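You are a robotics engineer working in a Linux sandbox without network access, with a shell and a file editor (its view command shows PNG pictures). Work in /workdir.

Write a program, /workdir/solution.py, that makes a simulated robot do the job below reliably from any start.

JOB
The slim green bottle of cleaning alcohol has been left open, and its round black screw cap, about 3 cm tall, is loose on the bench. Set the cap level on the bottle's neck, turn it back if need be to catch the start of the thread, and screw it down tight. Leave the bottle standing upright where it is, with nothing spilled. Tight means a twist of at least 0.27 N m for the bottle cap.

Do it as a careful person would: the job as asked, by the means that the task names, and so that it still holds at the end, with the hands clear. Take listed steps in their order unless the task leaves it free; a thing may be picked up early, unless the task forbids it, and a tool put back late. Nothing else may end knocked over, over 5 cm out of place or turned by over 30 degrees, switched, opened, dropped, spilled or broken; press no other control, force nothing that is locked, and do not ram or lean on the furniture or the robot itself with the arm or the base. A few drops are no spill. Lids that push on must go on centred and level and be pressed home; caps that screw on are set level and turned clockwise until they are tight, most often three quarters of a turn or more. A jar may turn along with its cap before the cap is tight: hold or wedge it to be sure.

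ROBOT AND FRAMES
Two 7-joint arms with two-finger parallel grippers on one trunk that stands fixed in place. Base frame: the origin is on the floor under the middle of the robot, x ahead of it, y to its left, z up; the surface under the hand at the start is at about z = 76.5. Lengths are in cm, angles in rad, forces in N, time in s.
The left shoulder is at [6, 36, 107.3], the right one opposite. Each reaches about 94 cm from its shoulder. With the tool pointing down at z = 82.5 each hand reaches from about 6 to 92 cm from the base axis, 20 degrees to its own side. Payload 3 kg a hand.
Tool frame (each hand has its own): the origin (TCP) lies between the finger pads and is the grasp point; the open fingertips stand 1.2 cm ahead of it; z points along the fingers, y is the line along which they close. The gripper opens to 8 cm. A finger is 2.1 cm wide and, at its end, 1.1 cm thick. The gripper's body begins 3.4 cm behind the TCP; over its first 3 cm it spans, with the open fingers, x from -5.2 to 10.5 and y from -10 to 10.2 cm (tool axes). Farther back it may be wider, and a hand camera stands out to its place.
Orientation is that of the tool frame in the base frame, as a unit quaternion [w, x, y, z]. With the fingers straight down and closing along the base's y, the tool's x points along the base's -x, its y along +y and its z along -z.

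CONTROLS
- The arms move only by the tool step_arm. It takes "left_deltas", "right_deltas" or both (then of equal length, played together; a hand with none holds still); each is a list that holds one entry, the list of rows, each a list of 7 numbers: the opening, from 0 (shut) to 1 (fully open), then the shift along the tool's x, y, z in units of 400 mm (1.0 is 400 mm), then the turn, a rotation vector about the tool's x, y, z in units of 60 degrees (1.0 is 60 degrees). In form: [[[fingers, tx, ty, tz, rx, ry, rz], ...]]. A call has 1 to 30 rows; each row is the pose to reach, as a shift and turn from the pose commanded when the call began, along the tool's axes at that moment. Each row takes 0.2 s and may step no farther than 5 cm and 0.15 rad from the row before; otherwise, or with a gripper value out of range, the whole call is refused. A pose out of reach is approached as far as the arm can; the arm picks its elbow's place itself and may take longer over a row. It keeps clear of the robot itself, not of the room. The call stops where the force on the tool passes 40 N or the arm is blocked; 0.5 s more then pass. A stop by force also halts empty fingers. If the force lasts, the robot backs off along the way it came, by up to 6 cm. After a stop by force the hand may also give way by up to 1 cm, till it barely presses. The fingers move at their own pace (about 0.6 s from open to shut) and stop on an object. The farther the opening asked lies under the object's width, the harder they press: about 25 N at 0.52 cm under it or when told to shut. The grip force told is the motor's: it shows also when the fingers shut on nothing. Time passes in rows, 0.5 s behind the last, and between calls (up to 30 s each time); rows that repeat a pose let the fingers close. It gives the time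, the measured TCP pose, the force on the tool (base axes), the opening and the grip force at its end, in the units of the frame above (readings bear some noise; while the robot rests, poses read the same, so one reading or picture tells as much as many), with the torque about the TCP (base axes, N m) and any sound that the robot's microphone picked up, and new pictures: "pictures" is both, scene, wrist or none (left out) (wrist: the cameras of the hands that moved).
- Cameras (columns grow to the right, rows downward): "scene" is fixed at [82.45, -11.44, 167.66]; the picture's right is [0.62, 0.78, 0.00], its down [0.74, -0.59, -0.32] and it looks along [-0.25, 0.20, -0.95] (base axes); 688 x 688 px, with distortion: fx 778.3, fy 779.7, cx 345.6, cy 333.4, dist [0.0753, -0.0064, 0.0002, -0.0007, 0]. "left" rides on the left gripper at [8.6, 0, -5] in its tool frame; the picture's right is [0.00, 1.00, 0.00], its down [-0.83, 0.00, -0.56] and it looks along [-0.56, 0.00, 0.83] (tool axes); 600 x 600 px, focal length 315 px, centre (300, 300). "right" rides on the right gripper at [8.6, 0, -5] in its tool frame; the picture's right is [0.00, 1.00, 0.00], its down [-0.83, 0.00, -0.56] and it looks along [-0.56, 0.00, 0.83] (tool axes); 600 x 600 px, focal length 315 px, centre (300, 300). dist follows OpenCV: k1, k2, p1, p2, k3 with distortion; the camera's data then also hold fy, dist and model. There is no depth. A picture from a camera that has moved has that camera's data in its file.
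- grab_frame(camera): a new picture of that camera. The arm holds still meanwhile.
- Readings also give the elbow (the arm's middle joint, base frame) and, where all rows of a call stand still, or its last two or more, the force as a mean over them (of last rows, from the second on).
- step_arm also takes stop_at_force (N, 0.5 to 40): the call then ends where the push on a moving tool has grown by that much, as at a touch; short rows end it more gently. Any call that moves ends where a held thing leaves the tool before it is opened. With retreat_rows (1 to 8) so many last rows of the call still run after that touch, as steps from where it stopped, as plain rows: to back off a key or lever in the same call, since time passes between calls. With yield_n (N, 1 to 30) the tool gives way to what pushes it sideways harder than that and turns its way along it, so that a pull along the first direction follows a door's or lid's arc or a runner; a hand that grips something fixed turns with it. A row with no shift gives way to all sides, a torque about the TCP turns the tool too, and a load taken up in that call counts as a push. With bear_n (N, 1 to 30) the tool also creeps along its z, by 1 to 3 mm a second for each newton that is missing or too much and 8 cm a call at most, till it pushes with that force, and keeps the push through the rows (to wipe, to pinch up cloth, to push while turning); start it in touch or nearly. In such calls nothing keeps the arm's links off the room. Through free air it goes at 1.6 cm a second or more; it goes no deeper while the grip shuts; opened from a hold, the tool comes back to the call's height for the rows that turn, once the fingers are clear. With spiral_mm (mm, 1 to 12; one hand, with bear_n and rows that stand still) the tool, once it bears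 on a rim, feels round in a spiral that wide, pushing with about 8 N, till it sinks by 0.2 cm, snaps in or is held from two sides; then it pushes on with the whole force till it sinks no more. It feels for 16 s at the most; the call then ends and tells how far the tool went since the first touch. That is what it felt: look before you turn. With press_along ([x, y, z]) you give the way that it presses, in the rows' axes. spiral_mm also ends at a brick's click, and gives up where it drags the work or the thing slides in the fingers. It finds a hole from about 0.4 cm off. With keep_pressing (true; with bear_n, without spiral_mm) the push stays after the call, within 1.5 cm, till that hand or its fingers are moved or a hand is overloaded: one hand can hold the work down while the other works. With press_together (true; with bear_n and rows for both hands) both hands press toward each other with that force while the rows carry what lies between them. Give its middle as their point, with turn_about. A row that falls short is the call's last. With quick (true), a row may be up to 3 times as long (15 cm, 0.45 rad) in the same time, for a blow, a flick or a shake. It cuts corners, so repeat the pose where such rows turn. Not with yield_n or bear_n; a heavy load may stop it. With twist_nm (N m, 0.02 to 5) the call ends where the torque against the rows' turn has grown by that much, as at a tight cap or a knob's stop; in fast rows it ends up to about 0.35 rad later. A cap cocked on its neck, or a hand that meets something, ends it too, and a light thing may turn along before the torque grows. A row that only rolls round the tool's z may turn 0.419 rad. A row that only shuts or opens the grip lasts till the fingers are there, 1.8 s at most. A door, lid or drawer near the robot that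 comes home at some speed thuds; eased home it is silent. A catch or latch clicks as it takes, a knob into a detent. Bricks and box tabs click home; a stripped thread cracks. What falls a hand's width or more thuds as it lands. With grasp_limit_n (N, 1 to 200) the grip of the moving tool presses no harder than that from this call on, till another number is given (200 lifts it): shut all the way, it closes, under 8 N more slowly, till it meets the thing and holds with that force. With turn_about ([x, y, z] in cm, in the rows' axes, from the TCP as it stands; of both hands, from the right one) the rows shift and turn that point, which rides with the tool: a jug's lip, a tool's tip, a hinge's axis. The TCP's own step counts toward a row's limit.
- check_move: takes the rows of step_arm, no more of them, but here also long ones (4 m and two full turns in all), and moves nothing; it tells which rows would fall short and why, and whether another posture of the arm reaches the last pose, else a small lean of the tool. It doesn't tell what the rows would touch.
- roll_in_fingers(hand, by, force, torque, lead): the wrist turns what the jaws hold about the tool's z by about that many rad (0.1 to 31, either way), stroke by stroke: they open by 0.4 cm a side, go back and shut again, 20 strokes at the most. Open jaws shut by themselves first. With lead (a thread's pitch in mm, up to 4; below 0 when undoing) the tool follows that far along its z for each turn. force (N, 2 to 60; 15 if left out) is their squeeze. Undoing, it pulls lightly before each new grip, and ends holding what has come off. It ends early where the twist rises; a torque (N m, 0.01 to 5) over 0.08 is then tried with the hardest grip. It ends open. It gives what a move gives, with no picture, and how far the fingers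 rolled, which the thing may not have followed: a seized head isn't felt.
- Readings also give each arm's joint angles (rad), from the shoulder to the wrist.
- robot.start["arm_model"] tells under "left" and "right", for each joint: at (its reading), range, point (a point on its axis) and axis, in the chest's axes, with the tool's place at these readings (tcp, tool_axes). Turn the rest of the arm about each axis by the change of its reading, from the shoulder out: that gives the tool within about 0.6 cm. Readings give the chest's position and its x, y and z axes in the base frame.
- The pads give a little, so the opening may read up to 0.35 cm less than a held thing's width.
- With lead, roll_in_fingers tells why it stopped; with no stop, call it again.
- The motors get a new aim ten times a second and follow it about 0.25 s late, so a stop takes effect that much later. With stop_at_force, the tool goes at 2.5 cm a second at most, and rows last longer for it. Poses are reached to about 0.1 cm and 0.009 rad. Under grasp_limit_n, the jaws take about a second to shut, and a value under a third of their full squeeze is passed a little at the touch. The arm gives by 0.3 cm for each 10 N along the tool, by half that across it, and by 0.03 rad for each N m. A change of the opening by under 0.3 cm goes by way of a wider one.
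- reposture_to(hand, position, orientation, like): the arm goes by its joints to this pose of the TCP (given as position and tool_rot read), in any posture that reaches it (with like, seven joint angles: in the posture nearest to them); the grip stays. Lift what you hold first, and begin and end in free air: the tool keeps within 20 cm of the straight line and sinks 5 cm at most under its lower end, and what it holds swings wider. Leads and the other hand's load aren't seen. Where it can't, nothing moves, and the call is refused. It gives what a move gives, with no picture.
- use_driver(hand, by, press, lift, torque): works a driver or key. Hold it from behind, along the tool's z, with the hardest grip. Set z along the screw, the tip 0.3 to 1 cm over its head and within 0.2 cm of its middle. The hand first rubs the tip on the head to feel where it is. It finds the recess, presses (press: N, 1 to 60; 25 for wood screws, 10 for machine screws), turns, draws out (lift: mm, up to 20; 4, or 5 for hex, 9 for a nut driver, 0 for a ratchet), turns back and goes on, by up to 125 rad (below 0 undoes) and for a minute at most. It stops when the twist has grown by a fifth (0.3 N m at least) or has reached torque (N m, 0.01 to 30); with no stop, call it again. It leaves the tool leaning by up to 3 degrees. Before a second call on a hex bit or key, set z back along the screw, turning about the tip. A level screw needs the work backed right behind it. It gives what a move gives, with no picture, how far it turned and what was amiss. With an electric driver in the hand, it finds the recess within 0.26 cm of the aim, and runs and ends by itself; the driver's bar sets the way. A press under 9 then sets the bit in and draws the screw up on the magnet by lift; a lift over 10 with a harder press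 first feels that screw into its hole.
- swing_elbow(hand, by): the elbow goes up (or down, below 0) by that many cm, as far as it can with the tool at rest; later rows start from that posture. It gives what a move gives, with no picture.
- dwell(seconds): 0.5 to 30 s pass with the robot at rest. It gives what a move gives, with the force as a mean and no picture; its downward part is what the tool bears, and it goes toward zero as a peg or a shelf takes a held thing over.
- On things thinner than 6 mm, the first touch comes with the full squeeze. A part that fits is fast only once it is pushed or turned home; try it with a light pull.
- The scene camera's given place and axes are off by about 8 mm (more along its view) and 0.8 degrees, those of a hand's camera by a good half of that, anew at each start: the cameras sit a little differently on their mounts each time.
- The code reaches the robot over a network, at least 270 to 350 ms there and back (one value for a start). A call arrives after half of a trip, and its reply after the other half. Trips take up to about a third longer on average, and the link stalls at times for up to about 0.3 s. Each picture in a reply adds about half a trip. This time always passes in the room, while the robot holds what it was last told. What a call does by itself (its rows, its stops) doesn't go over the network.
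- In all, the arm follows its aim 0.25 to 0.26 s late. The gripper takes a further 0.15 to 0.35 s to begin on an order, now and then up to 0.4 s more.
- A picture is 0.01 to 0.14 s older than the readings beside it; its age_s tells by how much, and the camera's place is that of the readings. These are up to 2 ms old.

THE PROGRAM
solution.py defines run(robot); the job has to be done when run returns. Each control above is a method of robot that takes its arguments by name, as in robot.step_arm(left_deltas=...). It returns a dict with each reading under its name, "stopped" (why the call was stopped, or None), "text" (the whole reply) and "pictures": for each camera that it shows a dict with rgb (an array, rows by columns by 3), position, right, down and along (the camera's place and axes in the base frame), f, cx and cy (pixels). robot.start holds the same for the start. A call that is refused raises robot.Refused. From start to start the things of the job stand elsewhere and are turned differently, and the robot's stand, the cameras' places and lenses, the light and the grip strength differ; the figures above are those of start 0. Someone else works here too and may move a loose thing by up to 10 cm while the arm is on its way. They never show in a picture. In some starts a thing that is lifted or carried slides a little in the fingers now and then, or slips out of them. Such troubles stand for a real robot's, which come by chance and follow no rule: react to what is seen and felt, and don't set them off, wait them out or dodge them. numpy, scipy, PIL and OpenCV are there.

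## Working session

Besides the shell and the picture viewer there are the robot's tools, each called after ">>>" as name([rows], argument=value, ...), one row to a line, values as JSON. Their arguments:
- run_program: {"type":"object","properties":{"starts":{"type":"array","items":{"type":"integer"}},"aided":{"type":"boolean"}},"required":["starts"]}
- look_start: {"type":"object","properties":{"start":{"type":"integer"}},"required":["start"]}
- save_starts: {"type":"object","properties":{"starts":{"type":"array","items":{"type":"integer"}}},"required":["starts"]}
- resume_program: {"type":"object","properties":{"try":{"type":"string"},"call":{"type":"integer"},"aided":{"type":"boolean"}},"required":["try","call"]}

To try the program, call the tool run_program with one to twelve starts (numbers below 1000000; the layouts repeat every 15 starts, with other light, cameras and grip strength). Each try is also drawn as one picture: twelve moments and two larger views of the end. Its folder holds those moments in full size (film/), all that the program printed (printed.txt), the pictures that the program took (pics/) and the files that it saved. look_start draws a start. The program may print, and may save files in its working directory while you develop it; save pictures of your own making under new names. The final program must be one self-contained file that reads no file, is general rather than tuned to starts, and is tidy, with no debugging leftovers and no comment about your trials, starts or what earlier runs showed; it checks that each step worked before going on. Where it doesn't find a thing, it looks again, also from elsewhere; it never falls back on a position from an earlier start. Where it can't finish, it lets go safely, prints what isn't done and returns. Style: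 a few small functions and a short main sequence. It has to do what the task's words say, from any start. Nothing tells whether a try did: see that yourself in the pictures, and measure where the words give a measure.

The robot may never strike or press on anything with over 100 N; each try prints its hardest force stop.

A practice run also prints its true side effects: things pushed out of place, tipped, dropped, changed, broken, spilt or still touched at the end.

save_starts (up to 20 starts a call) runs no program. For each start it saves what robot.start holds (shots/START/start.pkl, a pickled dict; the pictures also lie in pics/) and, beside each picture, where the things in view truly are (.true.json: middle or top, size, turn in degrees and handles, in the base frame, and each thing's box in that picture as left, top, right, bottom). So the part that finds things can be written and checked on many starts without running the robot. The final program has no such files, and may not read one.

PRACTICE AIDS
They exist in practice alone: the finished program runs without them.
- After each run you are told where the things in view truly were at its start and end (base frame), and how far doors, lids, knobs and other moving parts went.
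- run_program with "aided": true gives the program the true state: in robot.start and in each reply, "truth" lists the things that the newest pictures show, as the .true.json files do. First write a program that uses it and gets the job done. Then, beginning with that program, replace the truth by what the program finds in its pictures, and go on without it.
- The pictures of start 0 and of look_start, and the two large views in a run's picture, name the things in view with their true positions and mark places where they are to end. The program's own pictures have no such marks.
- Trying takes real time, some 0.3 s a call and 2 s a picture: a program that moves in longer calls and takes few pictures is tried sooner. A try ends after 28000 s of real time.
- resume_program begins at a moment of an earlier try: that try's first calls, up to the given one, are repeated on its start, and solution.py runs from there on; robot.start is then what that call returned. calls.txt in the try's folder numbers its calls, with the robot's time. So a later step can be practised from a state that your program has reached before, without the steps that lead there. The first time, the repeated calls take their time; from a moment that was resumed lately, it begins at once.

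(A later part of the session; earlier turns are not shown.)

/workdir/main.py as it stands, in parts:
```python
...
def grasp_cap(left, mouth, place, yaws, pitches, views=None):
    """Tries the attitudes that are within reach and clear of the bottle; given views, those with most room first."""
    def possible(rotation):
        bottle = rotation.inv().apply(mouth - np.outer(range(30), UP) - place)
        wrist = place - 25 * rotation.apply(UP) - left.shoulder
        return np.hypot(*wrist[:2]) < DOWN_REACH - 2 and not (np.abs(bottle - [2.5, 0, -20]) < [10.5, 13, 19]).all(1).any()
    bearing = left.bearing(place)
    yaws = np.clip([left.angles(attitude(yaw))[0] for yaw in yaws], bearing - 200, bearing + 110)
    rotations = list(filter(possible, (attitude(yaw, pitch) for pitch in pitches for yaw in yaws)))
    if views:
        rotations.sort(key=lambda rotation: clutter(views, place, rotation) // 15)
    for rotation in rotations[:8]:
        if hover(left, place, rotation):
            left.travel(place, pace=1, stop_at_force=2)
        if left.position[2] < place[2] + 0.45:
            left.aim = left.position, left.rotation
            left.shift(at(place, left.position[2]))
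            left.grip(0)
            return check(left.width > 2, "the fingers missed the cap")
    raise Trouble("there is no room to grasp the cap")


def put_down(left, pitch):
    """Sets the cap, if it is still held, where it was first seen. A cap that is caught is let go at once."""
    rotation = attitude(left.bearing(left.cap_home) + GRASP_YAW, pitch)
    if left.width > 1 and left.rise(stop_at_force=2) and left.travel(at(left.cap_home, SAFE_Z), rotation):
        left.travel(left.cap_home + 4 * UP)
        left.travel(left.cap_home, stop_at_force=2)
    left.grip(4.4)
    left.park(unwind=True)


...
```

```bash
cd /workdir && grep -n -E 'stopped|heard' runs/034_start1/log.txt | sed -E 's/J\[[^]]*\]//; s/oF\[[^]]*\]//' | cut -c1-260; grep -n -i -E 'force|stop' runs/034_start1/calls.txt | head
```

```text
50:82.1 l [62.29 12.5  96.83] [-162.  -35.   -0.] w3.01 g0.0 F[ 0.   0.3 -0.1] T[-0.01  0.01  0.  ]    heard: thud
99:182.4 l [57.03 34.73 78.39] [-181.  -25.   -0.] w4.41 g0.0 F[0.1 0.2 0.2] T[ 0.04  0.   -0.03]   stopped in row 6 (left hand): the force on the tool changed by as much as was asked; the commanded pose now lies on the row's line, as far along as the tool got
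106:200.9 l [57.   25.05 78.39] [-162.  -25.   -0.] w2.37 g42.8 F[-0.2  0.6 -0.5] T[-0.02  0.01 -0.07]   stopped in row 2 (left hand): the force on the tool changed by as much as was asked; the commanded pose now lies on the row's line, as far along as the too
141:278.0 l [56.91 24.86 77.46] [-162.  -52.    0.] w2.41 g42.7 F[0.3 0.4 1.1] T[-0.08  0.02 -0.04]   stopped in row 2 (left hand): the force on the tool changed by as much as was asked; the commanded pose now lies on the row's line, as far along as the tool g
176:354.3 l [57.11 24.96 77.49] [-162.  -52.   -0.] w2.4 g42.3 F[-0.9 -0.3  1. ] T[-0.06  0.04 -0.07]   stopped in row 2 (left hand): the force on the tool changed by as much as was asked; the commanded pose now lies on the row's line, as far along as the tool
207:410.5 l [63.    9.79 96.92] [-162.  -35.   -0.] w3.01 g0.1 F[ 0.9 -0.2  0. ] T[-0.04  0.    0.  ]    heard: thud
263:533.3 l [57.09 25.18 78.53] [-162.   -5.   -0.] w2.35 g41.8 F[0.  0.2 0.1] T[-0.01  0.01  0.  ]   stopped in row 2 (left hand): the force on the tool changed by as much as was asked; the commanded pose now lies on the row's line, as far along as the tool g
298:610.2 l [56.92 24.81 77.35] [-162.  -52.    1.] w2.37 g43.2 F[0.1 0.9 0.6] T[-0.06  0.03  0.  ]   stopped in row 2 (left hand): the force on the tool passed its limit at 40 N (the readings are from after the stop); the commanded pose is now the measured on
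333:687.7 l [56.98 24.84 77.49] [-162.  -52.    0.] w2.39 g43.3 F[-1.1  0.4  0.9] T[-0.07  0.04 -0.05]   stopped in row 2 (left hand): the force on the tool changed by as much as was asked; the commanded pose now lies on the row's line, as far along as the too
```

```bash
cd /workdir && n=$(grep -n 'fit_bottle_from_above' runs/034_start1/log.txt | head -1 | cut -d: -f1); sed -n "$n,+45p" runs/034_start1/log.txt | sed -E 's/J\[[^]]*\]//; s/oF\[[^]]*\]//; s/T\[[^]]*\]//' | cut -c1-150
```

```text
## fit_bottle_from_above [71.62 -1.81  2.06] 1.54
756.2 l [71.66 -1.73 97.  ] [-202.  -35.    0.] w2.42 g43.0 F[ 0.4 -0.4  0.1]     
757.5 l [71.6  -1.8  95.51] [-202.  -35.    0.] w2.42 g42.7 F[-0.2 -1.3 -0.3]     
759.0 l [71.62 -1.76 95.46] [-202.  -35.    0.] w2.42 g42.8 F[ 0.11  0.27 -0.16]     
## TRUE [71.6, -1.7, 94.6] y-66.0 t1
## look right
## fit_held_cap [0.   2.3  0.02] 2.23
## fit_bottle [71.63 -1.82 91.46] 2.02
761.0 l [71.62 -1.76 94.11] [-202.  -35.    0.] w2.42 g43.2 F[ 0.3 -0.4  0.7]     
762.9 l [71.58 -1.92 93.88] [-202.  -35.    0.] w2.42 g43.3 F[-0.14  0.4   3.81]     
764.0 l [71.59 -1.88 94.08] [-202.  -35.    0.] w2.42 g43.3 F[-0.3 -0.8  0.2]     
765.9 l [71.55 -1.79 93.86] [-202.  -35.    0.] w2.42 g43.1 F[-0.29  0.21  3.96]     
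767.0 l [71.54 -1.79 94.06] [-202.  -35.    0.] w2.42 g43.0 F[-0.5  0.4 -1. ]     
768.8 l [71.7  -1.93 93.88] [-202.  -35.    0.] w2.42 g43.3 F[0.12 0.76 3.64]     
769.9 l [71.72 -1.92 94.08] [-202.  -35.    0.] w2.42 g43.2 F[ 0.9  0.3 -0.4]     
771.7 l [71.61 -1.76 93.88] [-202.  -35.    1.] w2.42 g43.2 F[-0.13  0.54  4.9 ]     
772.8 l [71.73 -1.74 94.12] [-202.  -35.    0.] w2.42 g42.9 F[-0.4 -0.4 -0.3]     
774.7 l [71.53 -1.92 93.88] [-202.  -35.    0.] w2.42 g42.7 F[-0.19  0.68  5.93]     
775.8 l [71.45 -1.83 93.98] [-202.  -35.    0.] w2.42 g42.3 F[-0.5 -0.2 -1.1]     
777.6 l [71.7  -1.86 93.47] [-202.  -35.    0.] w2.42 g43.2 F[-0.06  0.36  2.78]     
778.7 l [71.65 -1.73 94.07] [-202.  -35.    0.] w2.42 g43.1 F[-0.3 -0.3  0.7]     
780.6 l [71.64 -1.77 93.58] [-202.  -35.    0.] w2.42 g43.1 F[-0.17  0.19  2.26]     
781.6 l [71.64 -1.77 94.02] [-202.  -35.    0.] w2.42 g42.7 F[-0.1  0.3 -0.4]     
782.8 l [71.6  -1.86 95.57] [-202.  -35.    0.] w2.42 g43.0 F[-1.   0.   0.4]     
784.2 l [71.64 -1.78 95.47] [-202.  -35.    0.] w2.42 g43.2 F[-0.19 -0.24  0.08]     
## TRUE [71.6, -1.8, 94.6] y-67.0 t0
## look right
## fit_held_cap [ 0.01  2.28 -0.  ] 2.20
## fit_bottle [71.64 -1.82 91.52] 1.97
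786.4 l [71.63 -1.84 94.2 ] [-202.  -35.    0.] w2.42 g42.7 F[ 0.8 -0.3  0.1]     
788.2 l [71.71 -1.88 93.64] [-202.  -35.    0.] w2.42 g42.9 F[-0.05 -0.12 -0.01]     
789.7 l [71.66 -1.82 93.35] [-202.  -35.    0.] w2.42 g42.8 F[0.17 0.12 0.04]     
791.2 l [71.65 -1.81 93.1 ] [-202.  -35.    0.] w2.42 g43.6 F[-0.23 -0.07 -0.03]     
792.7 l [71.66 -1.8  92.82] [-202.  -35.    0.] w2.42 g42.4 F[-0.15 -0.26 -0.24]     
794.1 l [71.66 -1.81 92.54] [-202.  -35.    0.] w2.42 g42.7 F[-0.27 -0.34 -0.85]     
795.6 l [71.66 -1.83 92.53] [-202.  -35.    0.] w2.42 g42.5 F[-0.79  0.16  2.75]     
797.0 l [71.68 -1.84 92.32] [-202.  -35.    0.] w5.0 g0.1 F[0.   0.14 0.58]     
798.5 l [71.64 -1.75 99.23] [-202.  -35.    0.] w5.0 g0.1 F[ 0.2  1.2 -0.1]     
## TRUE [71.6, -1.8, 91.6] y-67.0 t0
## look right
800.7 r [ 63.79 -14.62  99.07] [58. 45. -0.] w7.97 g0.0 F[ 0.2 -0.4 -0.1]     
804.0 r [ 65.9  -36.05 107.37] [0. 0. 0.] w7.97 g0.0 F[-0.2  0.2 -0.5]     
805.8 l [ 60.79  -3.15 100.07] [-173.  -50.    0.] w5.78 g0.0 F[ 0.9  0.5 -0.4]     
807.9 l [60.69 -3.17 95.55] [-173.  -90.    0.] w5.78 g0.1 F[-0.9 -0.1 -0.2]     
809.6 l [64.66 -2.82 86.53] [-173.  -90.    0.] w5.78 g0.1 F[-0.1 -0.3  0.6]     
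## look left
```

```bash
cd /workdir && sed -i 's/left.travel(left.cap_home, stop_at_force=2)/left.travel(left.cap_home, pace=0.25, stop_at_force=2)/; s/left.travel(place, pace=1, stop_at_force=2)/left.travel(place, pace=0.3, stop_at_force=2)/' main.py && grep -n 'stop_at_force' main.py && cat main.py tail.py > solution.py; python -c "import solution"
```

```text
390:    right.go(mouth - 15 * heading(yaw) - 2.5 * UP, stop_at_force=5)
427:    return left.travel(place + 5 * UP, rotation, stop_at_force=3)
456:            left.travel(place, pace=0.3, stop_at_force=2)
468:    if left.width > 1 and left.rise(stop_at_force=2) and left.travel(at(left.cap_home, SAFE_Z), rotation):
470:        left.travel(left.cap_home, pace=0.25, stop_at_force=2)
628:        right.go(mouth + 1.0 * axis, exact=True, pace=1, stop_at_force=5)
```

>>> run_program(starts=[15,17,18,20,21,23,24,26])

```text
start 15: the program ran to its end; ended at 250 s after 133 calls; force stops 0; side effects: none; picture: runs/035_start15/film.png
truly, at the start (base frame, cm): alcohol bottle middle [81.4, -8.3, 84.0], turned 169.0 degrees; bottle cap middle [67.0, 20.0, 76.5], turned -90.0 degrees; tweezer leaf middle [58.2, 25.9, 75.4], turned to -0.0 degrees (shut 0.0, open 4.0); tweezers middle [57.9, 27.2, 75.5], turned 76.0 degrees; bridge rectifier middle [71.2, 26.0, 75.2], turned -98.0 degrees; desoldering pump middle [70.7, 12.5, 76.3], turned -173.0 degrees; pump release button middle [74.6, 12.9, 77.5], slid to -0.0 (shut 0.0, open 0.3); thread seal tape spool middle [71.1, 32.0, 76.3], turned -90.0 degrees; red test probe middle [64.4, 34.6, 75.5], turned 97.0 degrees; pump plunger middle [76.3, 13.1, 76.6], slid to 3.8 (shut 0.0, open 4.0); red probe lead middle [60.5, 36.2, 75.3];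 amber screwdriver middle [71.4, 39.3, 75.7], turned -151.0 degrees; short stand iron plug middle [58.7, -28.0, 80.1], turned 90.0 degrees; driver chip middle [58.3, 38.0, 75.1], turned -50.0 degrees; empty bulb housing middle [65.0, 2.8, 76.9], turned 71.0 degrees; multimeter dial middle [87.4, 19.6, 79.8], turned to 345.0 degrees (shut 0.0, open 345.0)
truly, at the end (base frame, cm): alcohol bottle middle [81.2, -8.3, 84.0], turned 169.0 degrees; spring stand iron plug middle [58.7, -34.0, 80.1], turned 90.0 degrees; short stand iron plug middle [58.7, -28.0, 80.1], turned 90.0 degrees; faulty led board middle [68.7, 46.2, 77.8], turned -104.0 degrees; thread seal tape spool middle [71.1, 32.0, 76.3], turned -90.0 degrees; amber screwdriver middle [71.4, 39.3, 75.7], turned -151.0 degrees; red test probe middle [64.4, 34.6, 75.5], turned 97.0 degrees; spring stand iron cord middle [72.1, -24.8, 78.0]; faulty led bulb middle [72.5, 45.2, 76.9], turned -104.0 degrees; red probe lead middle [60.5, 36.2, 75.3]; flux brush middle [74.1, -28.9, 77.0], turned -85.0 degrees; short stand iron cord middle [73.1, -26.3, 77.1]; driver chip middle [58.3, 38.0, 75.1], turned -50.0 degrees; spare bulb diffuser middle [79.5, -28.0, 78.3], turned -90.0 degrees; iron strip switch middle [58.6, -22.5, 78.1], turned to -12.0 degrees (shut -12.0, open 12.0); black probe lead middle [64.7, 46.9, 75.4]
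truly, parts that move: tweezer leaf turns from 0 (shut) to 4 (open) degrees: -0 at the start, -0 to -0 on the way, -0 at the end; pump release button slides from 0 (shut) to 3 (open) mm: -0 at the start, -0 to -0 on the way, -0 at the end; pump plunger slides from 0 (shut) to 40 (open) mm: 38 at the start, 38 to 38 on the way, 38 at the end; multimeter dial turns from 0 (shut) to 345 (open) degrees: 345 at the start, 345 to 345 on the way, 345 at the end; iron strip switch turns from -12 (shut) to 12 (open) degrees: -12 at the start, -12 to -12 on the way, -12 at the end; spring stand iron heat wheel turns from 0 (shut) to 270 (open) degrees: 162 at the start, 162 to 162 on the way, 162 at the end; short stand iron heat wheel turns from 0 (shut) to 270 (open) degrees: 162 at the start, 162 to 162 on the way, 162 at the end
The cap is on and tight, with a twist of 0.40 N m.
cap dark [67.  20.  76.4] up | open -0.00 | G [-165.  -35.] | taps 10 [-0.05 -0.02] | turn 150 | turn 112 maxF 6

start 17: the program ran to its end; ended at 267 s after 142 calls; force stops 0; side effects: none; picture: runs/035_start17/film.png
truly, at the start (base frame, cm): alcohol bottle middle [71.5, -6.6, 84.0], turned 35.0 degrees; bottle cap middle [57.0, 20.0, 76.5], turned -90.0 degrees; short stand iron plug middle [48.7, -28.0, 80.1], turned 90.0 degrees; worn green sponge middle [61.8, -16.2, 78.0]; bridge rectifier middle [61.2, 26.0, 75.2], turned -98.0 degrees; tweezer leaf middle [48.2, 25.9, 75.4], turned to -0.0 degrees (shut 0.0, open 4.0); pump release button middle [64.6, 12.9, 77.5], slid to -0.0 (shut 0.0, open 0.3); thread seal tape spool middle [61.1, 32.0, 76.3], turned -90.0 degrees; tweezers middle [47.9, 27.2, 75.5], turned 76.0 degrees; spare led board middle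 [67.0, -20.1, 79.3], turned -93.0 degrees; iron strip switch middle [48.6, -22.5, 78.1], turned to -12.0 degrees (shut -12.0, open 12.0); desoldering pump middle [60.7, 12.5, 76.3], turned -173.0 degrees; spring stand iron cord middle [62.1, -24.8, 78.0]; red test probe middle [54.4, 34.6, 75.5], turned 97.0 degrees; teal sponge middle [64.7, -8.6, 78.3]; pump plunger middle [66.3, 13.1, 76.6], slid to 3.8 (shut 0.0, open 4.0)
truly, at the end (base frame, cm): alcohol bottle middle [71.8, -6.5, 84.0], turned 31.0 degrees; spare bulb diffuser middle [69.5, -28.0, 78.3], turned -90.0 degrees; flux brush middle [64.1, -28.9, 77.0], turned -85.0 degrees; spring stand iron cord middle [62.1, -24.8, 78.0]; spring stand iron plug middle [48.7, -34.0, 80.1], turned 90.0 degrees; thread seal tape spool middle [61.1, 32.0, 76.3], turned -90.0 degrees; plastic tub middle [82.8, -24.5, 84.0], turned -90.0 degrees; short stand iron cord middle [63.1, -26.3, 77.1]; faulty led bulb middle [62.5, 45.2, 76.9], turned -104.0 degrees; socket board switch middle [97.2, -31.5, 101.1], turned to 12.0 degrees (shut -12.0, open 12.0); faulty led board middle [58.7, 46.2, 77.8], turned -104.0 degrees; spare led board middle [67.0, -20.1, 79.3], turned -93.0 degrees; amber screwdriver middle [61.4, 39.3, 75.7], turned -151.0 degrees; short stand iron plug middle [48.7, -28.0, 80.1], turned 90.0 degrees; precision screwdriver middle [73.0, 38.5, 75.7], turned -103.0 degrees; orange screwdriver middle [89.0, 29.0, 82.4], turned 12.0 degrees
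truly, parts that move: tweezer leaf turns from 0 (shut) to 4 (open) degrees: -0 at the start, -0 to -0 on the way, -0 at the end; pump release button slides from 0 (shut) to 3 (open) mm: -0 at the start, -0 to -0 on the way, -0 at the end; iron strip switch turns from -12 (shut) to 12 (open) degrees: -12 at the start, -12 to -12 on the way, -12 at the end; pump plunger slides from 0 (shut) to 40 (open) mm: 38 at the start, 38 to 38 on the way, 38 at the end; spring stand iron heat wheel turns from 0 (shut) to 270 (open) degrees: 162 at the start, 162 to 162 on the way, 162 at the end; short stand iron heat wheel turns from 0 (shut) to 270 (open) degrees: 162 at the start, 162 to 162 on the way, 162 at the end; multimeter dial turns from 0 (shut) to 345 (open) degrees: 345 at the start, 345 to 345 on the way, 345 at the end; multimeter power button slides from 0 (shut) to 2 (open) mm: -0 at the start, -0 to -0 on the way, -0 at the end
The cap is on and tight, with a twist of 0.39 N m.
cap dark [57.  20.  76.5] up | open 0.06 | G [-168.  -35.] | taps 17 [ 0.09 -0.03] | turn 150 | turn 118 maxF 5

start 18: the program ran to its end; ended at 441 s after 227 calls; force stops 0; side effects: none; picture: runs/035_start18/film.png
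truly, at the start (base frame, cm): alcohol bottle middle [76.8, -1.8, 84.0], turned -109.0 degrees; short stand iron plug middle [53.7, -23.0, 80.1], turned 90.0 degrees; spring stand iron plug middle [53.7, -29.0, 80.1], turned 90.0 degrees; iron strip switch middle [53.6, -17.5, 78.1], turned to -12.0 degrees (shut -12.0, open 12.0); spring stand iron cord middle [67.1, -19.8, 78.0]; worn green sponge middle [66.8, -11.2, 78.0]; spare led board middle [72.0, -15.1, 79.3], turned -93.0 degrees; short stand iron cord middle [68.1, -21.3, 77.1]; flux brush middle [69.1, -23.9, 77.0], turned -85.0 degrees; spare bulb diffuser middle [74.5, -23.0, 78.3], turned -90.0 degrees; spare led bulb middle [75.9, -15.3, 78.4], turned -93.0 degrees; bottle cap middle [62.0, 25.0, 76.5], turned -90.0 degrees; tweezer leaf middle [53.2, 30.9, 75.4], turned to -0.0 degrees (shut 0.0, open 4.0); tweezers middle [52.9, 32.2, 75.5], turned 76.0 degrees; thread seal tape spool middle [66.1, 37.0, 76.3], turned -90.0 degrees; red test probe middle [59.4, 39.6, 75.5], turned 97.0 degrees
truly, at the end (base frame, cm): alcohol bottle middle [76.7, -2.0, 84.0], turned -110.0 degrees; spring stand iron plug middle [53.7, -29.0, 80.1], turned 90.0 degrees; thread seal tape spool middle [66.1, 37.0, 76.3], turned -90.0 degrees; short stand iron plug middle [53.7, -23.0, 80.1], turned 90.0 degrees; spare bulb diffuser middle [74.5, -23.0, 78.3], turned -90.0 degrees; flux brush middle [69.1, -23.9, 77.0], turned -85.0 degrees; amber screwdriver middle [66.4, 44.3, 75.7], turned -151.0 degrees; bridge rectifier middle [66.2, 31.0, 75.2], turned -98.0 degrees; red test probe middle [59.4, 39.6, 75.5], turned 97.0 degrees; spring stand iron cord middle [67.1, -19.8, 78.0]; short stand iron cord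 middle [68.1, -21.3, 77.1]; faulty led bulb middle [67.5, 50.2, 76.9], turned -104.0 degrees; multimeter dial middle [82.4, 24.6, 79.8], turned to 345.0 degrees (shut 0.0, open 345.0); red probe lead middle [55.5, 41.2, 75.3]; multimeter power button middle [85.8, 27.3, 80.2], slid to -0.0 (shut 0.0, open 0.2); tweezer leaf middle [53.2, 30.9, 75.4], turned to -0.0 degrees (shut 0.0, open 4.0)
truly, parts that move: iron strip switch turns from -12 (shut) to 12 (open) degrees: -12 at the start, -12 to -12 on the way, -12 at the end; tweezer leaf turns from 0 (shut) to 4 (open) degrees: -0 at the start, -0 to -0 on the way, -0 at the end; spring stand iron heat wheel turns from 0 (shut) to 270 (open) degrees: 162 at the start, 162 to 162 on the way, 162 at the end; short stand iron heat wheel turns from 0 (shut) to 270 (open) degrees: 162 at the start, 162 to 162 on the way, 162 at the end; multimeter dial turns from 0 (shut) to 345 (open) degrees: 345 at the start, 345 to 345 on the way, 345 at the end; multimeter power button slides from 0 (shut) to 2 (open) mm: -0 at the start, -0 to -0 on the way, -0 at the end; pump release button slides from 0 (shut) to 3 (open) mm: -0 at the start, -0 to -0 on the way, -0 at the end; pump plunger slides from 0 (shut) to 40 (open) mm: 38 at the start, 38 to 38 on the way, 38 at the end
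Trouble: the right hand was stopped.
The cap is on and tight, with a twist of 0.39 N m.
cap dark [62.  24.9 76.2] up | open -0.04 | G [-161.  -35.] | STOP t81.5 [ 66. -36. 107.] the held thing left th | put -35 | cap dark [62.9 22.2 76.2] up | open 0.08 | STOP z78.0 | STOP z77.6 | G [-194.  -35.] | taps 15 [ 0.02 -0.  ] | taps 30 [-0.13 -0.07] | turn 150 | turn 115 maxF 10

start 20: the program ran to its end; ended at 247 s after 132 calls; force stops 0; side effects: none; picture: runs/035_start20/film.png
truly, at the start (base frame, cm): alcohol bottle middle [76.2, -8.1, 84.0], turned 98.0 degrees; short stand iron plug middle [53.7, -28.0, 80.1], turned 90.0 degrees; spring stand iron plug middle [53.7, -34.0, 80.1], turned 90.0 degrees; iron strip switch middle [53.6, -22.5, 78.1], turned to -12.0 degrees (shut -12.0, open 12.0); spring stand iron cord middle [67.1, -24.8, 78.0]; thread seal tape spool middle [66.1, 32.0, 76.3], turned -90.0 degrees; red test probe middle [59.4, 34.6, 75.5], turned 97.0 degrees; bottle cap middle [62.0, 20.0, 76.5], turned -90.0 degrees; red probe lead middle [55.5, 36.2, 75.3]; tweezer leaf middle [53.2, 25.9, 75.4], turned to -0.0 degrees (shut 0.0, open 4.0); tweezers middle [52.9, 27.2, 75.5], turned 76.0 degrees; worn green sponge middle [66.8, -16.2, 78.0]; amber screwdriver middle [66.4, 39.3, 75.7], turned -151.0 degrees; short stand iron cord middle [68.1, -26.3, 77.1]; bridge rectifier middle [66.2, 26.0, 75.2], turned -98.0 degrees; driver chip middle [53.3, 38.0, 75.1], turned -50.0 degrees
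truly, at the end (base frame, cm): alcohol bottle middle [76.1, -8.0, 84.0], turned 98.0 degrees; spring stand iron plug middle [53.7, -34.0, 80.1], turned 90.0 degrees; short stand iron plug middle [53.7, -28.0, 80.1], turned 90.0 degrees; thread seal tape spool middle [66.1, 32.0, 76.3], turned -90.0 degrees; spare bulb diffuser middle [74.5, -28.0, 78.3], turned -90.0 degrees; spring stand iron cord middle [67.1, -24.8, 78.0]; flux brush middle [69.1, -28.9, 77.0], turned -85.0 degrees; amber screwdriver middle [66.4, 39.3, 75.7], turned -151.0 degrees; faulty led bulb middle [67.5, 45.2, 76.9], turned -104.0 degrees; short stand iron cord middle [68.1, -26.3, 77.1]; red test probe middle [59.4, 34.6, 75.5], turned 97.0 degrees; spare led board middle [72.0, -20.1, 79.3], turned -93.0 degrees; bridge rectifier middle [66.2, 26.0, 75.2], turned -98.0 degrees; bottle cap middle [76.1, -8.0, 91.4], turned -28.0 degrees; red probe lead middle [55.5, 36.2, 75.3]; precision screwdriver middle [78.0, 38.5, 75.7], turned -103.0 degrees
truly, parts that move: iron strip switch turns from -12 (shut) to 12 (open) degrees: -12 at the start, -12 to -12 on the way, -12 at the end; tweezer leaf turns from 0 (shut) to 4 (open) degrees: -0 at the start, -0 to -0 on the way, -0 at the end; spring stand iron heat wheel turns from 0 (shut) to 270 (open) degrees: 162 at the start, 162 to 162 on the way, 162 at the end; short stand iron heat wheel turns from 0 (shut) to 270 (open) degrees: 162 at the start, 162 to 162 on the way, 162 at the end; pump release button slides from 0 (shut) to 3 (open) mm: -0 at the start, -0 to -0 on the way, -0 at the end; pump plunger slides from 0 (shut) to 40 (open) mm: 38 at the start, 38 to 38 on the way, 38 at the end; multimeter dial turns from 0 (shut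) to 345 (open) degrees: 345 at the start, 345 to 345 on the way, 345 at the end; multimeter power button slides from 0 (shut) to 2 (open) mm: -0 at the start, -0 to -0 on the way, -0 at the end
The cap is on and tight, with a twist of 0.37 N m.
cap dark [62.  20.  76.2] up | open 0.05 | G [-166.  -35.] | taps 9 [-0.11  0.05] | turn 150 | turn 112 maxF 4

start 21: the program ran to its end; ended at 246 s after 130 calls; force stops 0; side effects: none; picture: runs/035_start21/film.png
truly, at the start (base frame, cm): alcohol bottle middle [76.3, -6.8, 84.0], turned -74.0 degrees; short stand iron plug middle [53.7, -28.0, 80.1], turned 90.0 degrees; iron strip switch middle [53.6, -22.5, 78.1], turned to -12.0 degrees (shut -12.0, open 12.0); spring stand iron plug middle [53.7, -34.0, 80.1], turned 90.0 degrees; spring stand iron cord middle [67.1, -24.8, 78.0]; worn green sponge middle [66.8, -16.2, 78.0]; short stand iron cord middle [68.1, -26.3, 77.1]; spare led board middle [72.0, -20.1, 79.3], turned -93.0 degrees; flux brush middle [69.1, -28.9, 77.0], turned -85.0 degrees; bottle cap middle [62.0, 20.0, 76.5], turned -90.0 degrees; pump release button middle [69.6, 12.9, 77.5], slid to -0.0 (shut 0.0, open 0.3); teal sponge middle [69.7, -8.6, 78.3]; multimeter dial middle [82.4, 19.6, 79.8], turned to 345.0 degrees (shut 0.0, open 345.0); thread seal tape spool middle [66.1, 32.0, 76.3], turned -90.0 degrees; bridge rectifier middle [66.2, 26.0, 75.2], turned -98.0 degrees; pump plunger middle [71.3, 13.1, 76.6], slid to 3.8 (shut 0.0, open 4.0)
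truly, at the end (base frame, cm): alcohol bottle middle [76.3, -6.8, 84.0], turned -74.0 degrees; spring stand iron plug middle [53.7, -34.0, 80.1], turned 90.0 degrees; short stand iron plug middle [53.7, -28.0, 80.1], turned 90.0 degrees; thread seal tape spool middle [66.1, 32.0, 76.3], turned -90.0 degrees; spare bulb diffuser middle [74.5, -28.0, 78.3], turned -90.0 degrees; amber screwdriver middle [66.4, 39.3, 75.7], turned -151.0 degrees; flux brush middle [69.1, -28.9, 77.0], turned -85.0 degrees; spring stand iron cord middle [67.1, -24.7, 78.0]; faulty led bulb middle [67.5, 45.2, 76.9], turned -104.0 degrees; short stand iron cord middle [68.1, -26.3, 77.1]; red test probe middle [59.4, 34.6, 75.5], turned 97.0 degrees; spare led board middle [72.0, -20.1, 79.3], turned -93.0 degrees; bridge rectifier middle [66.2, 26.0, 75.2], turned -98.0 degrees; red probe lead middle [55.5, 36.2, 75.3]; precision screwdriver middle [78.0, 38.5, 75.7], turned -103.0 degrees; black probe lead middle [59.7, 46.9, 75.4]
truly, parts that move: iron strip switch turns from -12 (shut) to 12 (open) degrees: -12 at the start, -12 to -12 on the way, -12 at the end; pump release button slides from 0 (shut) to 3 (open) mm: -0 at the start, -0 to -0 on the way, -0 at the end; multimeter dial turns from 0 (shut) to 345 (open) degrees: 345 at the start, 345 to 345 on the way, 345 at the end; pump plunger slides from 0 (shut) to 40 (open) mm: 38 at the start, 38 to 38 on the way, 38 at the end; spring stand iron heat wheel turns from 0 (shut) to 270 (open) degrees: 162 at the start, 162 to 162 on the way, 162 at the end; short stand iron heat wheel turns from 0 (shut) to 270 (open) degrees: 162 at the start, 162 to 162 on the way, 162 at the end; tweezer leaf turns from 0 (shut) to 4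 (open) degrees: -0 at the start, -0 to -0 on the way, -0 at the end; multimeter power button slides from 0 (shut) to 2 (open) mm: -0 at the start, -0 to -0 on the way, -0 at the end
The cap is on and tight, with a twist of 0.39 N m.
cap dark [62.  20.  76.4] up | open 0.01 | G [-166.  -35.] | taps 7 [-0.03 -0.06] | turn 150 | turn 112 maxF 5

start 23: the program ran to its end; ended at 255 s after 139 calls; force stops 0; side effects: none; picture: runs/035_start23/film.png
truly, at the start (base frame, cm): alcohol bottle middle [81.8, -2.7, 84.0], turned -164.0 degrees; short stand iron plug middle [58.7, -23.0, 80.1], turned 90.0 degrees; spring stand iron plug middle [58.7, -29.0, 80.1], turned 90.0 degrees; iron strip switch middle [58.6, -17.5, 78.1], turned to -12.0 degrees (shut -12.0, open 12.0); spring stand iron cord middle [72.1, -19.8, 78.0]; short stand iron cord middle [73.1, -21.3, 77.1]; worn green sponge middle [71.8, -11.2, 78.0]; flux brush middle [74.1, -23.9, 77.0], turned -85.0 degrees; tweezers middle [57.9, 32.2, 75.5], turned 76.0 degrees; tweezer leaf middle [58.2, 30.9, 75.4], turned to -0.0 degrees (shut 0.0, open 4.0); spare led board middle [77.0, -15.1, 79.3], turned -93.0 degrees; spare bulb diffuser middle [79.5, -23.0, 78.3], turned -90.0 degrees; bottle cap middle [67.0, 25.0, 76.5], turned -90.0 degrees; red probe lead middle [60.5, 41.2, 75.3]; driver chip middle [58.3, 43.0, 75.1], turned -50.0 degrees; red test probe middle [64.4, 39.6, 75.5], turned 97.0 degrees
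truly, at the end (base frame, cm): alcohol bottle middle [81.8, -2.7, 84.0], turned -166.0 degrees; spring stand iron plug middle [58.7, -29.0, 80.1], turned 90.0 degrees; short stand iron plug middle [58.7, -23.0, 80.1], turned 90.0 degrees; thread seal tape spool middle [71.1, 37.0, 76.3], turned -90.0 degrees; red test probe middle [64.4, 39.6, 75.5], turned 97.0 degrees; amber screwdriver middle [71.4, 44.3, 75.7], turned -151.0 degrees; bridge rectifier middle [71.2, 31.0, 75.2], turned -98.0 degrees; red probe lead middle [60.5, 41.2, 75.3]; tweezer leaf middle [58.2, 30.9, 75.4], turned to -0.0 degrees (shut 0.0, open 4.0); tweezers middle [57.9, 32.2, 75.5], turned 76.0 degrees; faulty led board middle [68.7, 51.2, 77.8], turned -104.0 degrees; flux brush middle [74.1, -23.9, 77.0], turned -85.0 degrees; driver chip middle [58.3, 43.0, 75.1], turned -50.0 degrees; spring stand iron cord middle [72.1, -19.8, 78.0]; faulty led bulb middle [72.5, 50.2, 76.9], turned -104.0 degrees; short stand iron cord middle [73.1, -21.3, 77.1]
truly, parts that move: iron strip switch turns from -12 (shut) to 12 (open) degrees: -12 at the start, -12 to -12 on the way, -12 at the end; tweezer leaf turns from 0 (shut) to 4 (open) degrees: -0 at the start, -0 to -0 on the way, -0 at the end; spring stand iron heat wheel turns from 0 (shut) to 270 (open) degrees: 162 at the start, 162 to 162 on the way, 162 at the end; pump release button slides from 0 (shut) to 3 (open) mm: -0 at the start, -0 to -0 on the way, -0 at the end; pump plunger slides from 0 (shut) to 40 (open) mm: 38 at the start, 38 to 38 on the way, 38 at the end; short stand iron heat wheel turns from 0 (shut) to 270 (open) degrees: 162 at the start, 162 to 162 on the way, 162 at the end; multimeter dial turns from 0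 (shut) to 345 (open) degrees: 345 at the start, 345 to 345 on the way, 345 at the end
The cap is on and tight, with a twist of 0.42 N m.
cap dark [66.9 24.9 76.5] up | open 0.07 | G [-160.  -35.] | taps 15 [-0.02  0.02] | turn 150 | turn 115 maxF 6

start 24: the program ran to its end; ended at 254 s after 134 calls; force stops 0; side effects: none; picture: runs/035_start24/film.png
truly, at the start (base frame, cm): alcohol bottle middle [81.6, -9.2, 84.0], turned -90.0 degrees; short stand iron plug middle [58.7, -28.0, 80.1], turned 90.0 degrees; iron strip switch middle [58.6, -22.5, 78.1], turned to -12.0 degrees (shut -12.0, open 12.0); spring stand iron plug middle [58.7, -34.0, 80.1], turned 90.0 degrees; tweezers middle [57.9, 27.2, 75.5], turned 76.0 degrees; tweezer leaf middle [58.1, 25.9, 75.4], turned to -0.0 degrees (shut 0.0, open 4.0); worn green sponge middle [71.8, -16.2, 78.0]; bottle cap middle [67.0, 20.0, 76.5], turned -90.0 degrees; spring stand iron cord middle [72.1, -24.8, 78.0]; teal sponge middle [74.7, -8.6, 78.3]; empty bulb housing middle [65.0, 2.8, 76.9], turned 71.0 degrees; red probe lead middle [60.5, 36.2, 75.3]; red test probe middle [64.4, 34.6, 75.5], turned 97.0 degrees; spare led board middle [77.0, -20.1, 79.3], turned -93.0 degrees; desoldering pump middle [70.7, 12.5, 76.3], turned -173.0 degrees; short stand iron cord middle [73.1, -26.3, 77.1]
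truly, at the end (base frame, cm): alcohol bottle middle [81.7, -9.1, 84.0], turned -91.0 degrees; spring stand iron plug middle [58.7, -34.0, 80.1], turned 90.0 degrees; short stand iron plug middle [58.7, -28.0, 80.1], turned 90.0 degrees; faulty led board middle [68.7, 46.2, 77.8], turned -104.0 degrees; thread seal tape spool middle [71.1, 32.0, 76.3], turned -90.0 degrees; amber screwdriver middle [71.4, 39.3, 75.7], turned -151.0 degrees; red test probe middle [64.4, 34.6, 75.5], turned 97.0 degrees; spring stand iron cord middle [72.1, -24.8, 78.0]; faulty led bulb middle [72.5, 45.2, 76.9], turned -104.0 degrees; red probe lead middle [60.5, 36.2, 75.3]; flux brush middle [74.1, -28.9, 77.0], turned -85.0 degrees; short stand iron cord middle [73.1, -26.3, 77.1]; driver chip middle [58.3, 38.0, 75.1], turned -50.0 degrees; spare bulb diffuser middle [79.5, -28.0, 78.3], turned -90.0 degrees; iron strip switch middle [58.6, -22.5, 78.1], turned to -12.0 degrees (shut -12.0, open 12.0); black probe lead middle [64.6, 46.9, 75.4]
truly, parts that move: iron strip switch turns from -12 (shut) to 12 (open) degrees: -12 at the start, -12 to -12 on the way, -12 at the end; tweezer leaf turns from 0 (shut) to 4 (open) degrees: -0 at the start, -0 to -0 on the way, -0 at the end; spring stand iron heat wheel turns from 0 (shut) to 270 (open) degrees: 162 at the start, 162 to 162 on the way, 162 at the end; short stand iron heat wheel turns from 0 (shut) to 270 (open) degrees: 162 at the start, 162 to 162 on the way, 162 at the end; pump release button slides from 0 (shut) to 3 (open) mm: -0 at the start, -0 to -0 on the way, -0 at the end; pump plunger slides from 0 (shut) to 40 (open) mm: 38 at the start, 38 to 38 on the way, 38 at the end; multimeter dial turns from 0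 (shut) to 345 (open) degrees: 345 at the start, 345 to 345 on the way, 345 at the end
The cap is on and tight, with a twist of 0.41 N m.
cap dark [67.  20.  76.3] up | open -0.06 | G [-165.  -35.] | taps 10 [-0.03 -0.01] | turn 150 | turn 115 maxF 6

start 26: the program ran to its end; ended at 243 s after 133 calls; force stops 0; side effects: none; picture: runs/035_start26/film.png
truly, at the start (base frame, cm): alcohol bottle middle [76.6, -4.2, 84.0], turned -90.0 degrees; short stand iron plug middle [53.7, -23.0, 80.1], turned 90.0 degrees; iron strip switch middle [53.6, -17.5, 78.1], turned to -12.0 degrees (shut -12.0, open 12.0); spring stand iron plug middle [53.7, -29.0, 80.1], turned 90.0 degrees; spring stand iron cord middle [67.1, -19.8, 78.0]; worn green sponge middle [66.8, -11.2, 78.0]; short stand iron cord middle [68.1, -21.3, 77.1]; spare led board middle [72.0, -15.1, 79.3], turned -93.0 degrees; flux brush middle [69.1, -23.9, 77.0], turned -85.0 degrees; bottle cap middle [62.0, 25.0, 76.5], turned -90.0 degrees; teal sponge middle [69.7, -3.6, 78.3]; spare bulb diffuser middle [74.5, -23.0, 78.3], turned -90.0 degrees; spare led bulb middle [75.9, -15.3, 78.4], turned -93.0 degrees; tweezer leaf middle [53.2, 30.9, 75.4], turned to -0.0 degrees (shut 0.0, open 4.0); tweezers middle [52.9, 32.2, 75.5], turned 76.0 degrees; pump release button middle [69.6, 17.9, 77.5], slid to -0.0 (shut 0.0, open 0.3)
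truly, at the end (base frame, cm): alcohol bottle middle [76.7, -4.1, 84.0], turned -96.0 degrees; spring stand iron plug middle [53.7, -29.0, 80.1], turned 90.0 degrees; short stand iron plug middle [53.7, -23.0, 80.1], turned 90.0 degrees; bridge rectifier middle [66.2, 31.0, 75.2], turned -98.0 degrees; red test probe middle [59.4, 39.6, 75.5], turned 97.0 degrees; spare bulb diffuser middle [74.5, -23.0, 78.3], turned -90.0 degrees; flux brush middle [69.1, -23.9, 77.0], turned -85.0 degrees; spring stand iron cord middle [67.1, -19.8, 78.0]; short stand iron cord middle [68.1, -21.3, 77.1]; multimeter dial middle [82.4, 24.6, 79.8], turned to 345.0 degrees (shut 0.0, open 345.0); red probe lead middle [55.5, 41.2, 75.3]; tweezer leaf middle [53.2, 30.9, 75.4], turned to -0.0 degrees (shut 0.0, open 4.0); tweezers middle [52.9, 32.2, 75.5], turned 76.0 degrees; pump release button middle [69.6, 17.9, 77.5], slid to -0.0 (shut 0.0, open 0.3); orange screwdriver middle [94.0, 34.0, 82.4], turned 12.0 degrees; spare led board middle [72.0, -15.1, 79.3], turned -93.0 degrees
truly, parts that move: iron strip switch turns from -12 (shut) to 12 (open) degrees: -12 at the start, -12 to -12 on the way, -12 at the end; tweezer leaf turns from 0 (shut) to 4 (open) degrees: -0 at the start, -0 to -0 on the way, -0 at the end; pump release button slides from 0 (shut) to 3 (open) mm: -0 at the start, -0 to -0 on the way, -0 at the end; spring stand iron heat wheel turns from 0 (shut) to 270 (open) degrees: 162 at the start, 162 to 162 on the way, 162 at the end; multimeter dial turns from 0 (shut) to 345 (open) degrees: 345 at the start, 345 to 345 on the way, 345 at the end; pump plunger slides from 0 (shut) to 40 (open) mm: 38 at the start, 38 to 38 on the way, 38 at the end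; short stand iron heat wheel turns from 0 (shut) to 270 (open) degrees: 162 at the start, 162 to 162 on the way, 162 at the end
The cap is on and tight, with a twist of 0.41 N m.
cap dark [62.  25.  76.3] up | open -0.05 | G [-161.  -35.] | taps 7 [-0.04  0.  ] | turn 150 | turn 121 maxF 4
```

```bash
cd /workdir && n=$(grep -n 'fit_bottle_from_above' runs/035_start18/log.txt | head -1 | cut -d: -f1); sed -n "$n,+62p" runs/035_start18/log.txt | sed -E 's/J\[[^]]*\]//; s/oF\[[^]]*\]//; s/T\[[^]]*\]//; s/g4[0-9.]*//' | cut -c1-130; grep -E 'fit_bottle \[' runs/035_start18/log.txt
```

```text
## fit_bottle_from_above [76.77 -1.78  2.05] 1.49
223.5 l [76.58 -1.75 96.87] [-200.  -35.    0.] w2.36 g39.8 F[0.4 0.  0. ]     
224.5 l [76.96 -1.87 95.34] [-200.  -35.    0.] w2.36 g39.8 F[-0.4  0.4  0.2]     
226.1 l [76.68 -1.75 95.32] [-200.  -35.    0.] w2.36  F[-0.37  0.1   0.07]     
## look right
## fit_held_cap [-0.01  1.99  0.02] 2.21
## fit_bottle [76.85 -1.81 91.21] 1.94
228.1 l [76.72 -1.68 93.52] [-200.  -35.    0.] w2.36  F[-0.3  0.5  0.9]     
230.0 l [76.91 -1.84 93.51] [-200.  -35.    0.] w2.36  F[-0.43  0.46  6.93]     
231.1 l [76.87 -1.83 93.52] [-200.  -35.    0.] w2.36  F[-0.2  1.4  2. ]     
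232.9 l [76.74 -1.76 93.48] [-200.  -35.    0.] w2.36  F[-0.21  0.8   9.29]     
234.0 l [76.74 -1.76 93.5 ] [-200.  -35.    0.] w2.36  F[-0.4  0.2  3.3]     
235.9 l [76.92 -1.99 93.49] [-200.  -35.    0.] w2.36  F[-0.09  0.7   9.12]     
237.0 l [76.91 -2.   93.51] [-200.  -35.    0.] w2.36 g39.9 F[-0.2  0.6  3. ]     
238.9 l [76.91 -1.67 93.5 ] [-200.  -35.    0.] w2.36  F[-0.39 -0.43  7.23]     
240.0 l [76.9  -1.54 93.53] [-200.  -35.    0.] w2.36 g39.8 F[-0.5 -0.6  1.4]     
241.9 l [76.8  -1.81 93.49] [-200.  -35.    0.] w2.36 g39.8 F[0.2  0.54 8.64]     
243.0 l [76.69 -1.84 93.53] [-200.  -35.    0.] w2.36  F[ 0.8 -0.2  1.8]     
244.9 l [76.88 -1.89 93.5 ] [-200.  -35.    0.] w2.36 g39.9 F[-0.34  0.91 10.39]     
246.0 l [76.94 -1.86 93.52] [-200.  -35.    0.] w2.36 g39.2 F[0.  0.6 3.5]     
247.9 l [76.9  -1.84 93.5 ] [-200.  -35.    0.] w2.36  F[-0.22  0.76  9.42]     
249.0 l [76.86 -1.81 93.48] [-200.  -35.    0.] w2.36  F[-0.1  0.5  3.7]     
250.3 l [76.78 -1.88 95.16] [-200.  -35.    0.] w2.36 g39.7 F[-1.3 -0.5  0.6]     
251.8 l [76.73 -1.69 95.5 ] [-200.  -35.    0.] w2.36  F[-0.03 -0.17  0.2 ]     
## look right
## fit_held_cap [ 0.09  1.97 -0.05] 2.23
## fit_bottle [76.88 -1.82 91.24] 2.00
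253.9 l [76.99 -1.84 93.74] [-200.  -35.    0.] w2.36  F[ 0.  -0.2  0.3]     
255.8 l [76.94 -1.76 93.51] [-200.  -35.    0.] w2.36  F[-0.3  -0.49  7.6 ]     
256.9 l [76.99 -1.67 93.54] [-200.  -35.    0.] w2.36  F[-0.3  0.2  1.4]     
258.9 l [76.95 -1.81 93.5 ] [-200.  -35.    0.] w2.36 g39.7 F[-0.01  0.87  7.41]     
260.0 l [76.86 -1.84 93.49] [-200.  -35.    0.] w2.36 g39.9 F[-0.7 -0.5  0.5]     
261.9 l [76.97 -1.89 93.01] [-200.  -35.    0.] w2.36  F[-0.6   0.33  2.52]     
263.0 l [77.   -1.82 93.57] [-200.  -35.    0.] w2.36 g39.4 F[ 0.6  0.  -0.4]     
264.9 l [77.06 -1.95 93.53] [-200.  -35.    0.] w2.36 g39.6 F[-1.18  1.2   8.17]     
265.9 l [77.05 -1.93 93.53] [-200.  -35.    0.] w2.36  F[-0.1  0.7  2.8]     
267.9 l [76.89 -1.94 93.52] [-200.  -35.    0.] w2.36 g39.8 F[ 0.37  0.79 10.2 ]     
268.9 l [76.84 -1.93 93.53] [-200.  -35.    0.] w2.36 g39.8 F[0.1 0.4 2.8]     
270.8 l [77.02 -1.85 93.52] [-200.  -35.    0.] w2.36 g39.4 F[-0.56  0.4   8.45]     
272.0 l [76.97 -1.76 93.5 ] [-200.  -35.    0.] w2.36  F[ 0.  -0.8  3. ]     
273.9 l [76.95 -1.9  93.49] [-200.  -35.    0.] w2.36 g39.9 F[0.56 0.94 9.82]     
275.0 l [76.98 -1.86 93.5 ] [-200.  -35.    0.] w2.36 g39.9 F[ 0.5 -1.4  3.1]     
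277.0 l [76.99 -1.94 93.53] [-200.  -35.    0.] w2.36  F[-0.08  1.05  9.2 ]     
278.1 l [76.97 -1.93 93.54] [-200.  -35.    0.] w2.36 g39.9 F[0.6 0.6 0.7]     
280.1 l [76.95 -1.85 93.51] [-200.  -35.    0.] w2.36  F[ 0.08 -0.03  5.94]     
281.2 l [76.98 -1.77 93.52] [-200.  -35.    0.] w2.36 g39.8 F[0.  0.  1.6]     
283.1 l [76.97 -1.89 93.51] [-200.  -35.    0.] w2.36  F[0.34 0.62 5.54]     
284.1 l [76.9  -1.81 93.53] [-200.  -35.    0.] w2.36 g39.8 F[0.  0.2 0.8]     
286.1 l [77.02 -2.09 93.51] [-200.  -35.    0.] w2.36  F[-0.77  0.59  7.06]     
287.2 l [77.03 -2.05 93.52] [-200.  -35.    0.] w2.36 g39.8 F[ 0.1 -0.5  1.3]     
289.1 l [77.05 -1.68 93.52] [-200.  -35.    0.] w2.36  F[-0.87 -0.12  5.24]     
291.0 l [77.07 -1.67 93.62] [-200.  -35.    0.] w2.36 g39.7 F[ 1.2 -0.3  0.4]     
293.6 l [76.84 -1.88 92.93] [-200.  -35.    0.] w2.36 g39.9 F[ 0.26 -0.12 -0.05]     
295.1 l [76.76 -1.98 92.73] [-200.  -35.    0.] w2.36  F[ 0.07  0.17 -0.37]     
296.6 l [76.85 -1.94 92.44] [-200.  -35.    0.] w2.36  F[ 0.4   0.18 -0.19]     
298.1 l [76.83 -1.95 92.18] [-200.  -35.    0.] w2.36  F[-0.26  0.14  1.49]     
299.6 l [76.83 -1.92 92.18] [-200.  -35.    0.] w2.36 g39.8 F[-1.08 -0.26  5.54]     
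301.6 l [76.82 -1.91 92.17] [-200.  -35.    0.] w5.01 g0.0 F[-0.14 -0.22  0.55]     
303.0 l [77.12 -1.79 99.02] [-200.  -35.    0.] w5.01 g0.1 F[-0.8 -0.8 -0.4]     
## look right
305.4 r [ 68.54 -14.29  99.43] [57. 45.  0.] w7.99 g0.1 F[-0.1  0.4 -1. ]     
308.4 r [ 65.43 -36.45 107.2 ] [-0.  0.  0.] w7.99 g0.2 F[ 0.1 -0.1 -1.4]     
310.5 l [65.46 -3.08 99.85] [-173.  -50.   -0.] w5.81 g0.0 F[ 0.  -0.6 -0.6]     
## fit_bottle [76.78 -1.91 91.59] 1.53
## fit_bottle [76.76 -1.9  91.4 ] 2.08
## fit_bottle [76.75 -1.9  90.08] 1.78
## fit_bottle [76.8  -1.87 91.57] 1.54
## fit_bottle [76.8  -1.87 91.4 ] 2.11
## fit_bottle [76.81 -1.88 90.07] 1.78
## fit_bottle [76.8  -1.87 91.4 ] 2.08
## fit_bottle [76.79 -1.87 90.07] 1.73
## fit_bottle [76.85 -1.81 91.21] 1.94
## fit_bottle [76.88 -1.82 91.24] 2.00
## fit_bottle [76.76 -1.92 91.44] 2.63
## fit_bottle [77.01 -1.87 91.05] 2.38
```

```bash
cd /workdir && for s in 0 1 3 4; do grep -E 'fit_bottle \[' runs/034_start$s/log.txt | tail -5 | sed 's/## fit_bottle//' | tr '\n' ';'; echo; done; for s in 15 17 20 21 23 24 26; do grep -E 'fit_bottle \[' runs/035_start$s/log.txt | sed 's/## fit_bottle//' | tr '\n' ';'; echo; done
```

```text
 [81.6  -8.21 92.65] 1.04; [81.6  -8.2  89.97] 1.83; [81.57 -8.18 91.24] 2.49; [81.45 -8.32 91.15] 2.32; [80.88 -8.04 90.72] 2.08;
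 [71.54 -1.92 90.31] 1.13; [71.53 -1.92 90.21] 1.62; [71.53 -1.92 91.19] 2.56; [71.61 -1.86 91.2 ] 2.39; [71.65 -1.9  91.16] 2.48;
 [76.75 -1.72 90.  ] 1.04; [76.75 -1.72 90.73] 1.23; [76.74 -1.72 91.2 ] 2.74; [76.73 -1.75 91.23] 2.40; [76.57 -1.78 91.19] 2.46;
 [ 71.13 -12.71  92.2 ] 0.87; [ 71.14 -12.72  90.84] 1.14; [ 71.16 -12.73  91.24] 2.64; [ 71.18 -12.69  91.2 ] 2.62; [ 71.31 -12.63  91.17] 2.75;
 [81.56 -8.32 91.3 ] 1.54; [81.47 -8.25 91.45] 2.00; [81.49 -8.27 91.76] 0.97; [81.48 -8.26 91.39] 2.07; [81.51 -8.28 90.59] 1.04; [81.44 -8.29 91.38] 2.01; [81.4  -8.36 91.42] 2.86; [81.37 -8.29 91.13] 2.60;
 [71.44 -6.56 91.62] 1.20; [71.45 -6.56 91.52] 1.84; [71.42 -6.54 91.26] 0.98; [71.43 -6.55 91.5 ] 1.94; [71.38 -6.52 90.12] 1.38; [71.42 -6.55 91.5 ] 1.93; [71.68 -6.54 91.5 ] 2.54; [71.22 -6.46 90.81] 1.64;
 [76.39 -7.93 91.41] 1.45; [76.33 -7.88 91.46] 1.98; [76.38 -7.92 91.89] 1.00; [76.34 -7.89 91.49] 2.00; [76.39 -7.93 91.92] 0.99; [76.19 -8.07 91.47] 1.95; [76.18 -8.03 91.54] 2.56; [76.36 -8.02 91.19] 2.42;
 [76.48 -6.73 91.49] 1.32; [76.44 -6.7  91.53] 2.02; [76.46 -6.72 91.51] 1.03; [76.44 -6.7  91.52] 2.06; [76.47 -6.73 91.75] 0.98; [76.37 -6.79 91.48] 1.94; [76.41 -6.8  91.47] 2.62; [76.45 -6.76 91.13] 2.55;
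 [81.93 -2.67 91.5 ] 1.49; [81.86 -2.62 91.52] 1.96; [81.86 -2.62 90.04] 1.54; [81.88 -2.64 91.48] 1.94; [81.9  -2.65 90.07] 1.55; [81.81 -2.73 91.49] 1.86; [81.78 -2.7  91.42] 2.61; [81.98 -2.69 91.07] 2.65;
 [81.78 -9.06 91.49] 1.43; [81.71 -9.   91.58] 1.92; [81.73 -9.02 91.74] 1.00; [81.7  -9.   91.56] 1.96; [81.75 -9.04 90.74] 1.07; [81.57 -9.15 91.5 ] 1.93; [81.67 -9.17 91.49] 2.64; [81.83 -9.1  91.16] 2.61;
 [76.61 -4.03 91.53] 1.42; [76.57 -4.01 91.48] 1.92; [76.52 -3.97 92.13] 0.95; [76.61 -4.03 91.46] 1.90; [76.65 -4.06 92.18] 0.86; [76.5  -4.15 91.47] 1.89; [76.66 -4.19 91.52] 2.41; [76.98 -4.11 91.13] 2.51;
```

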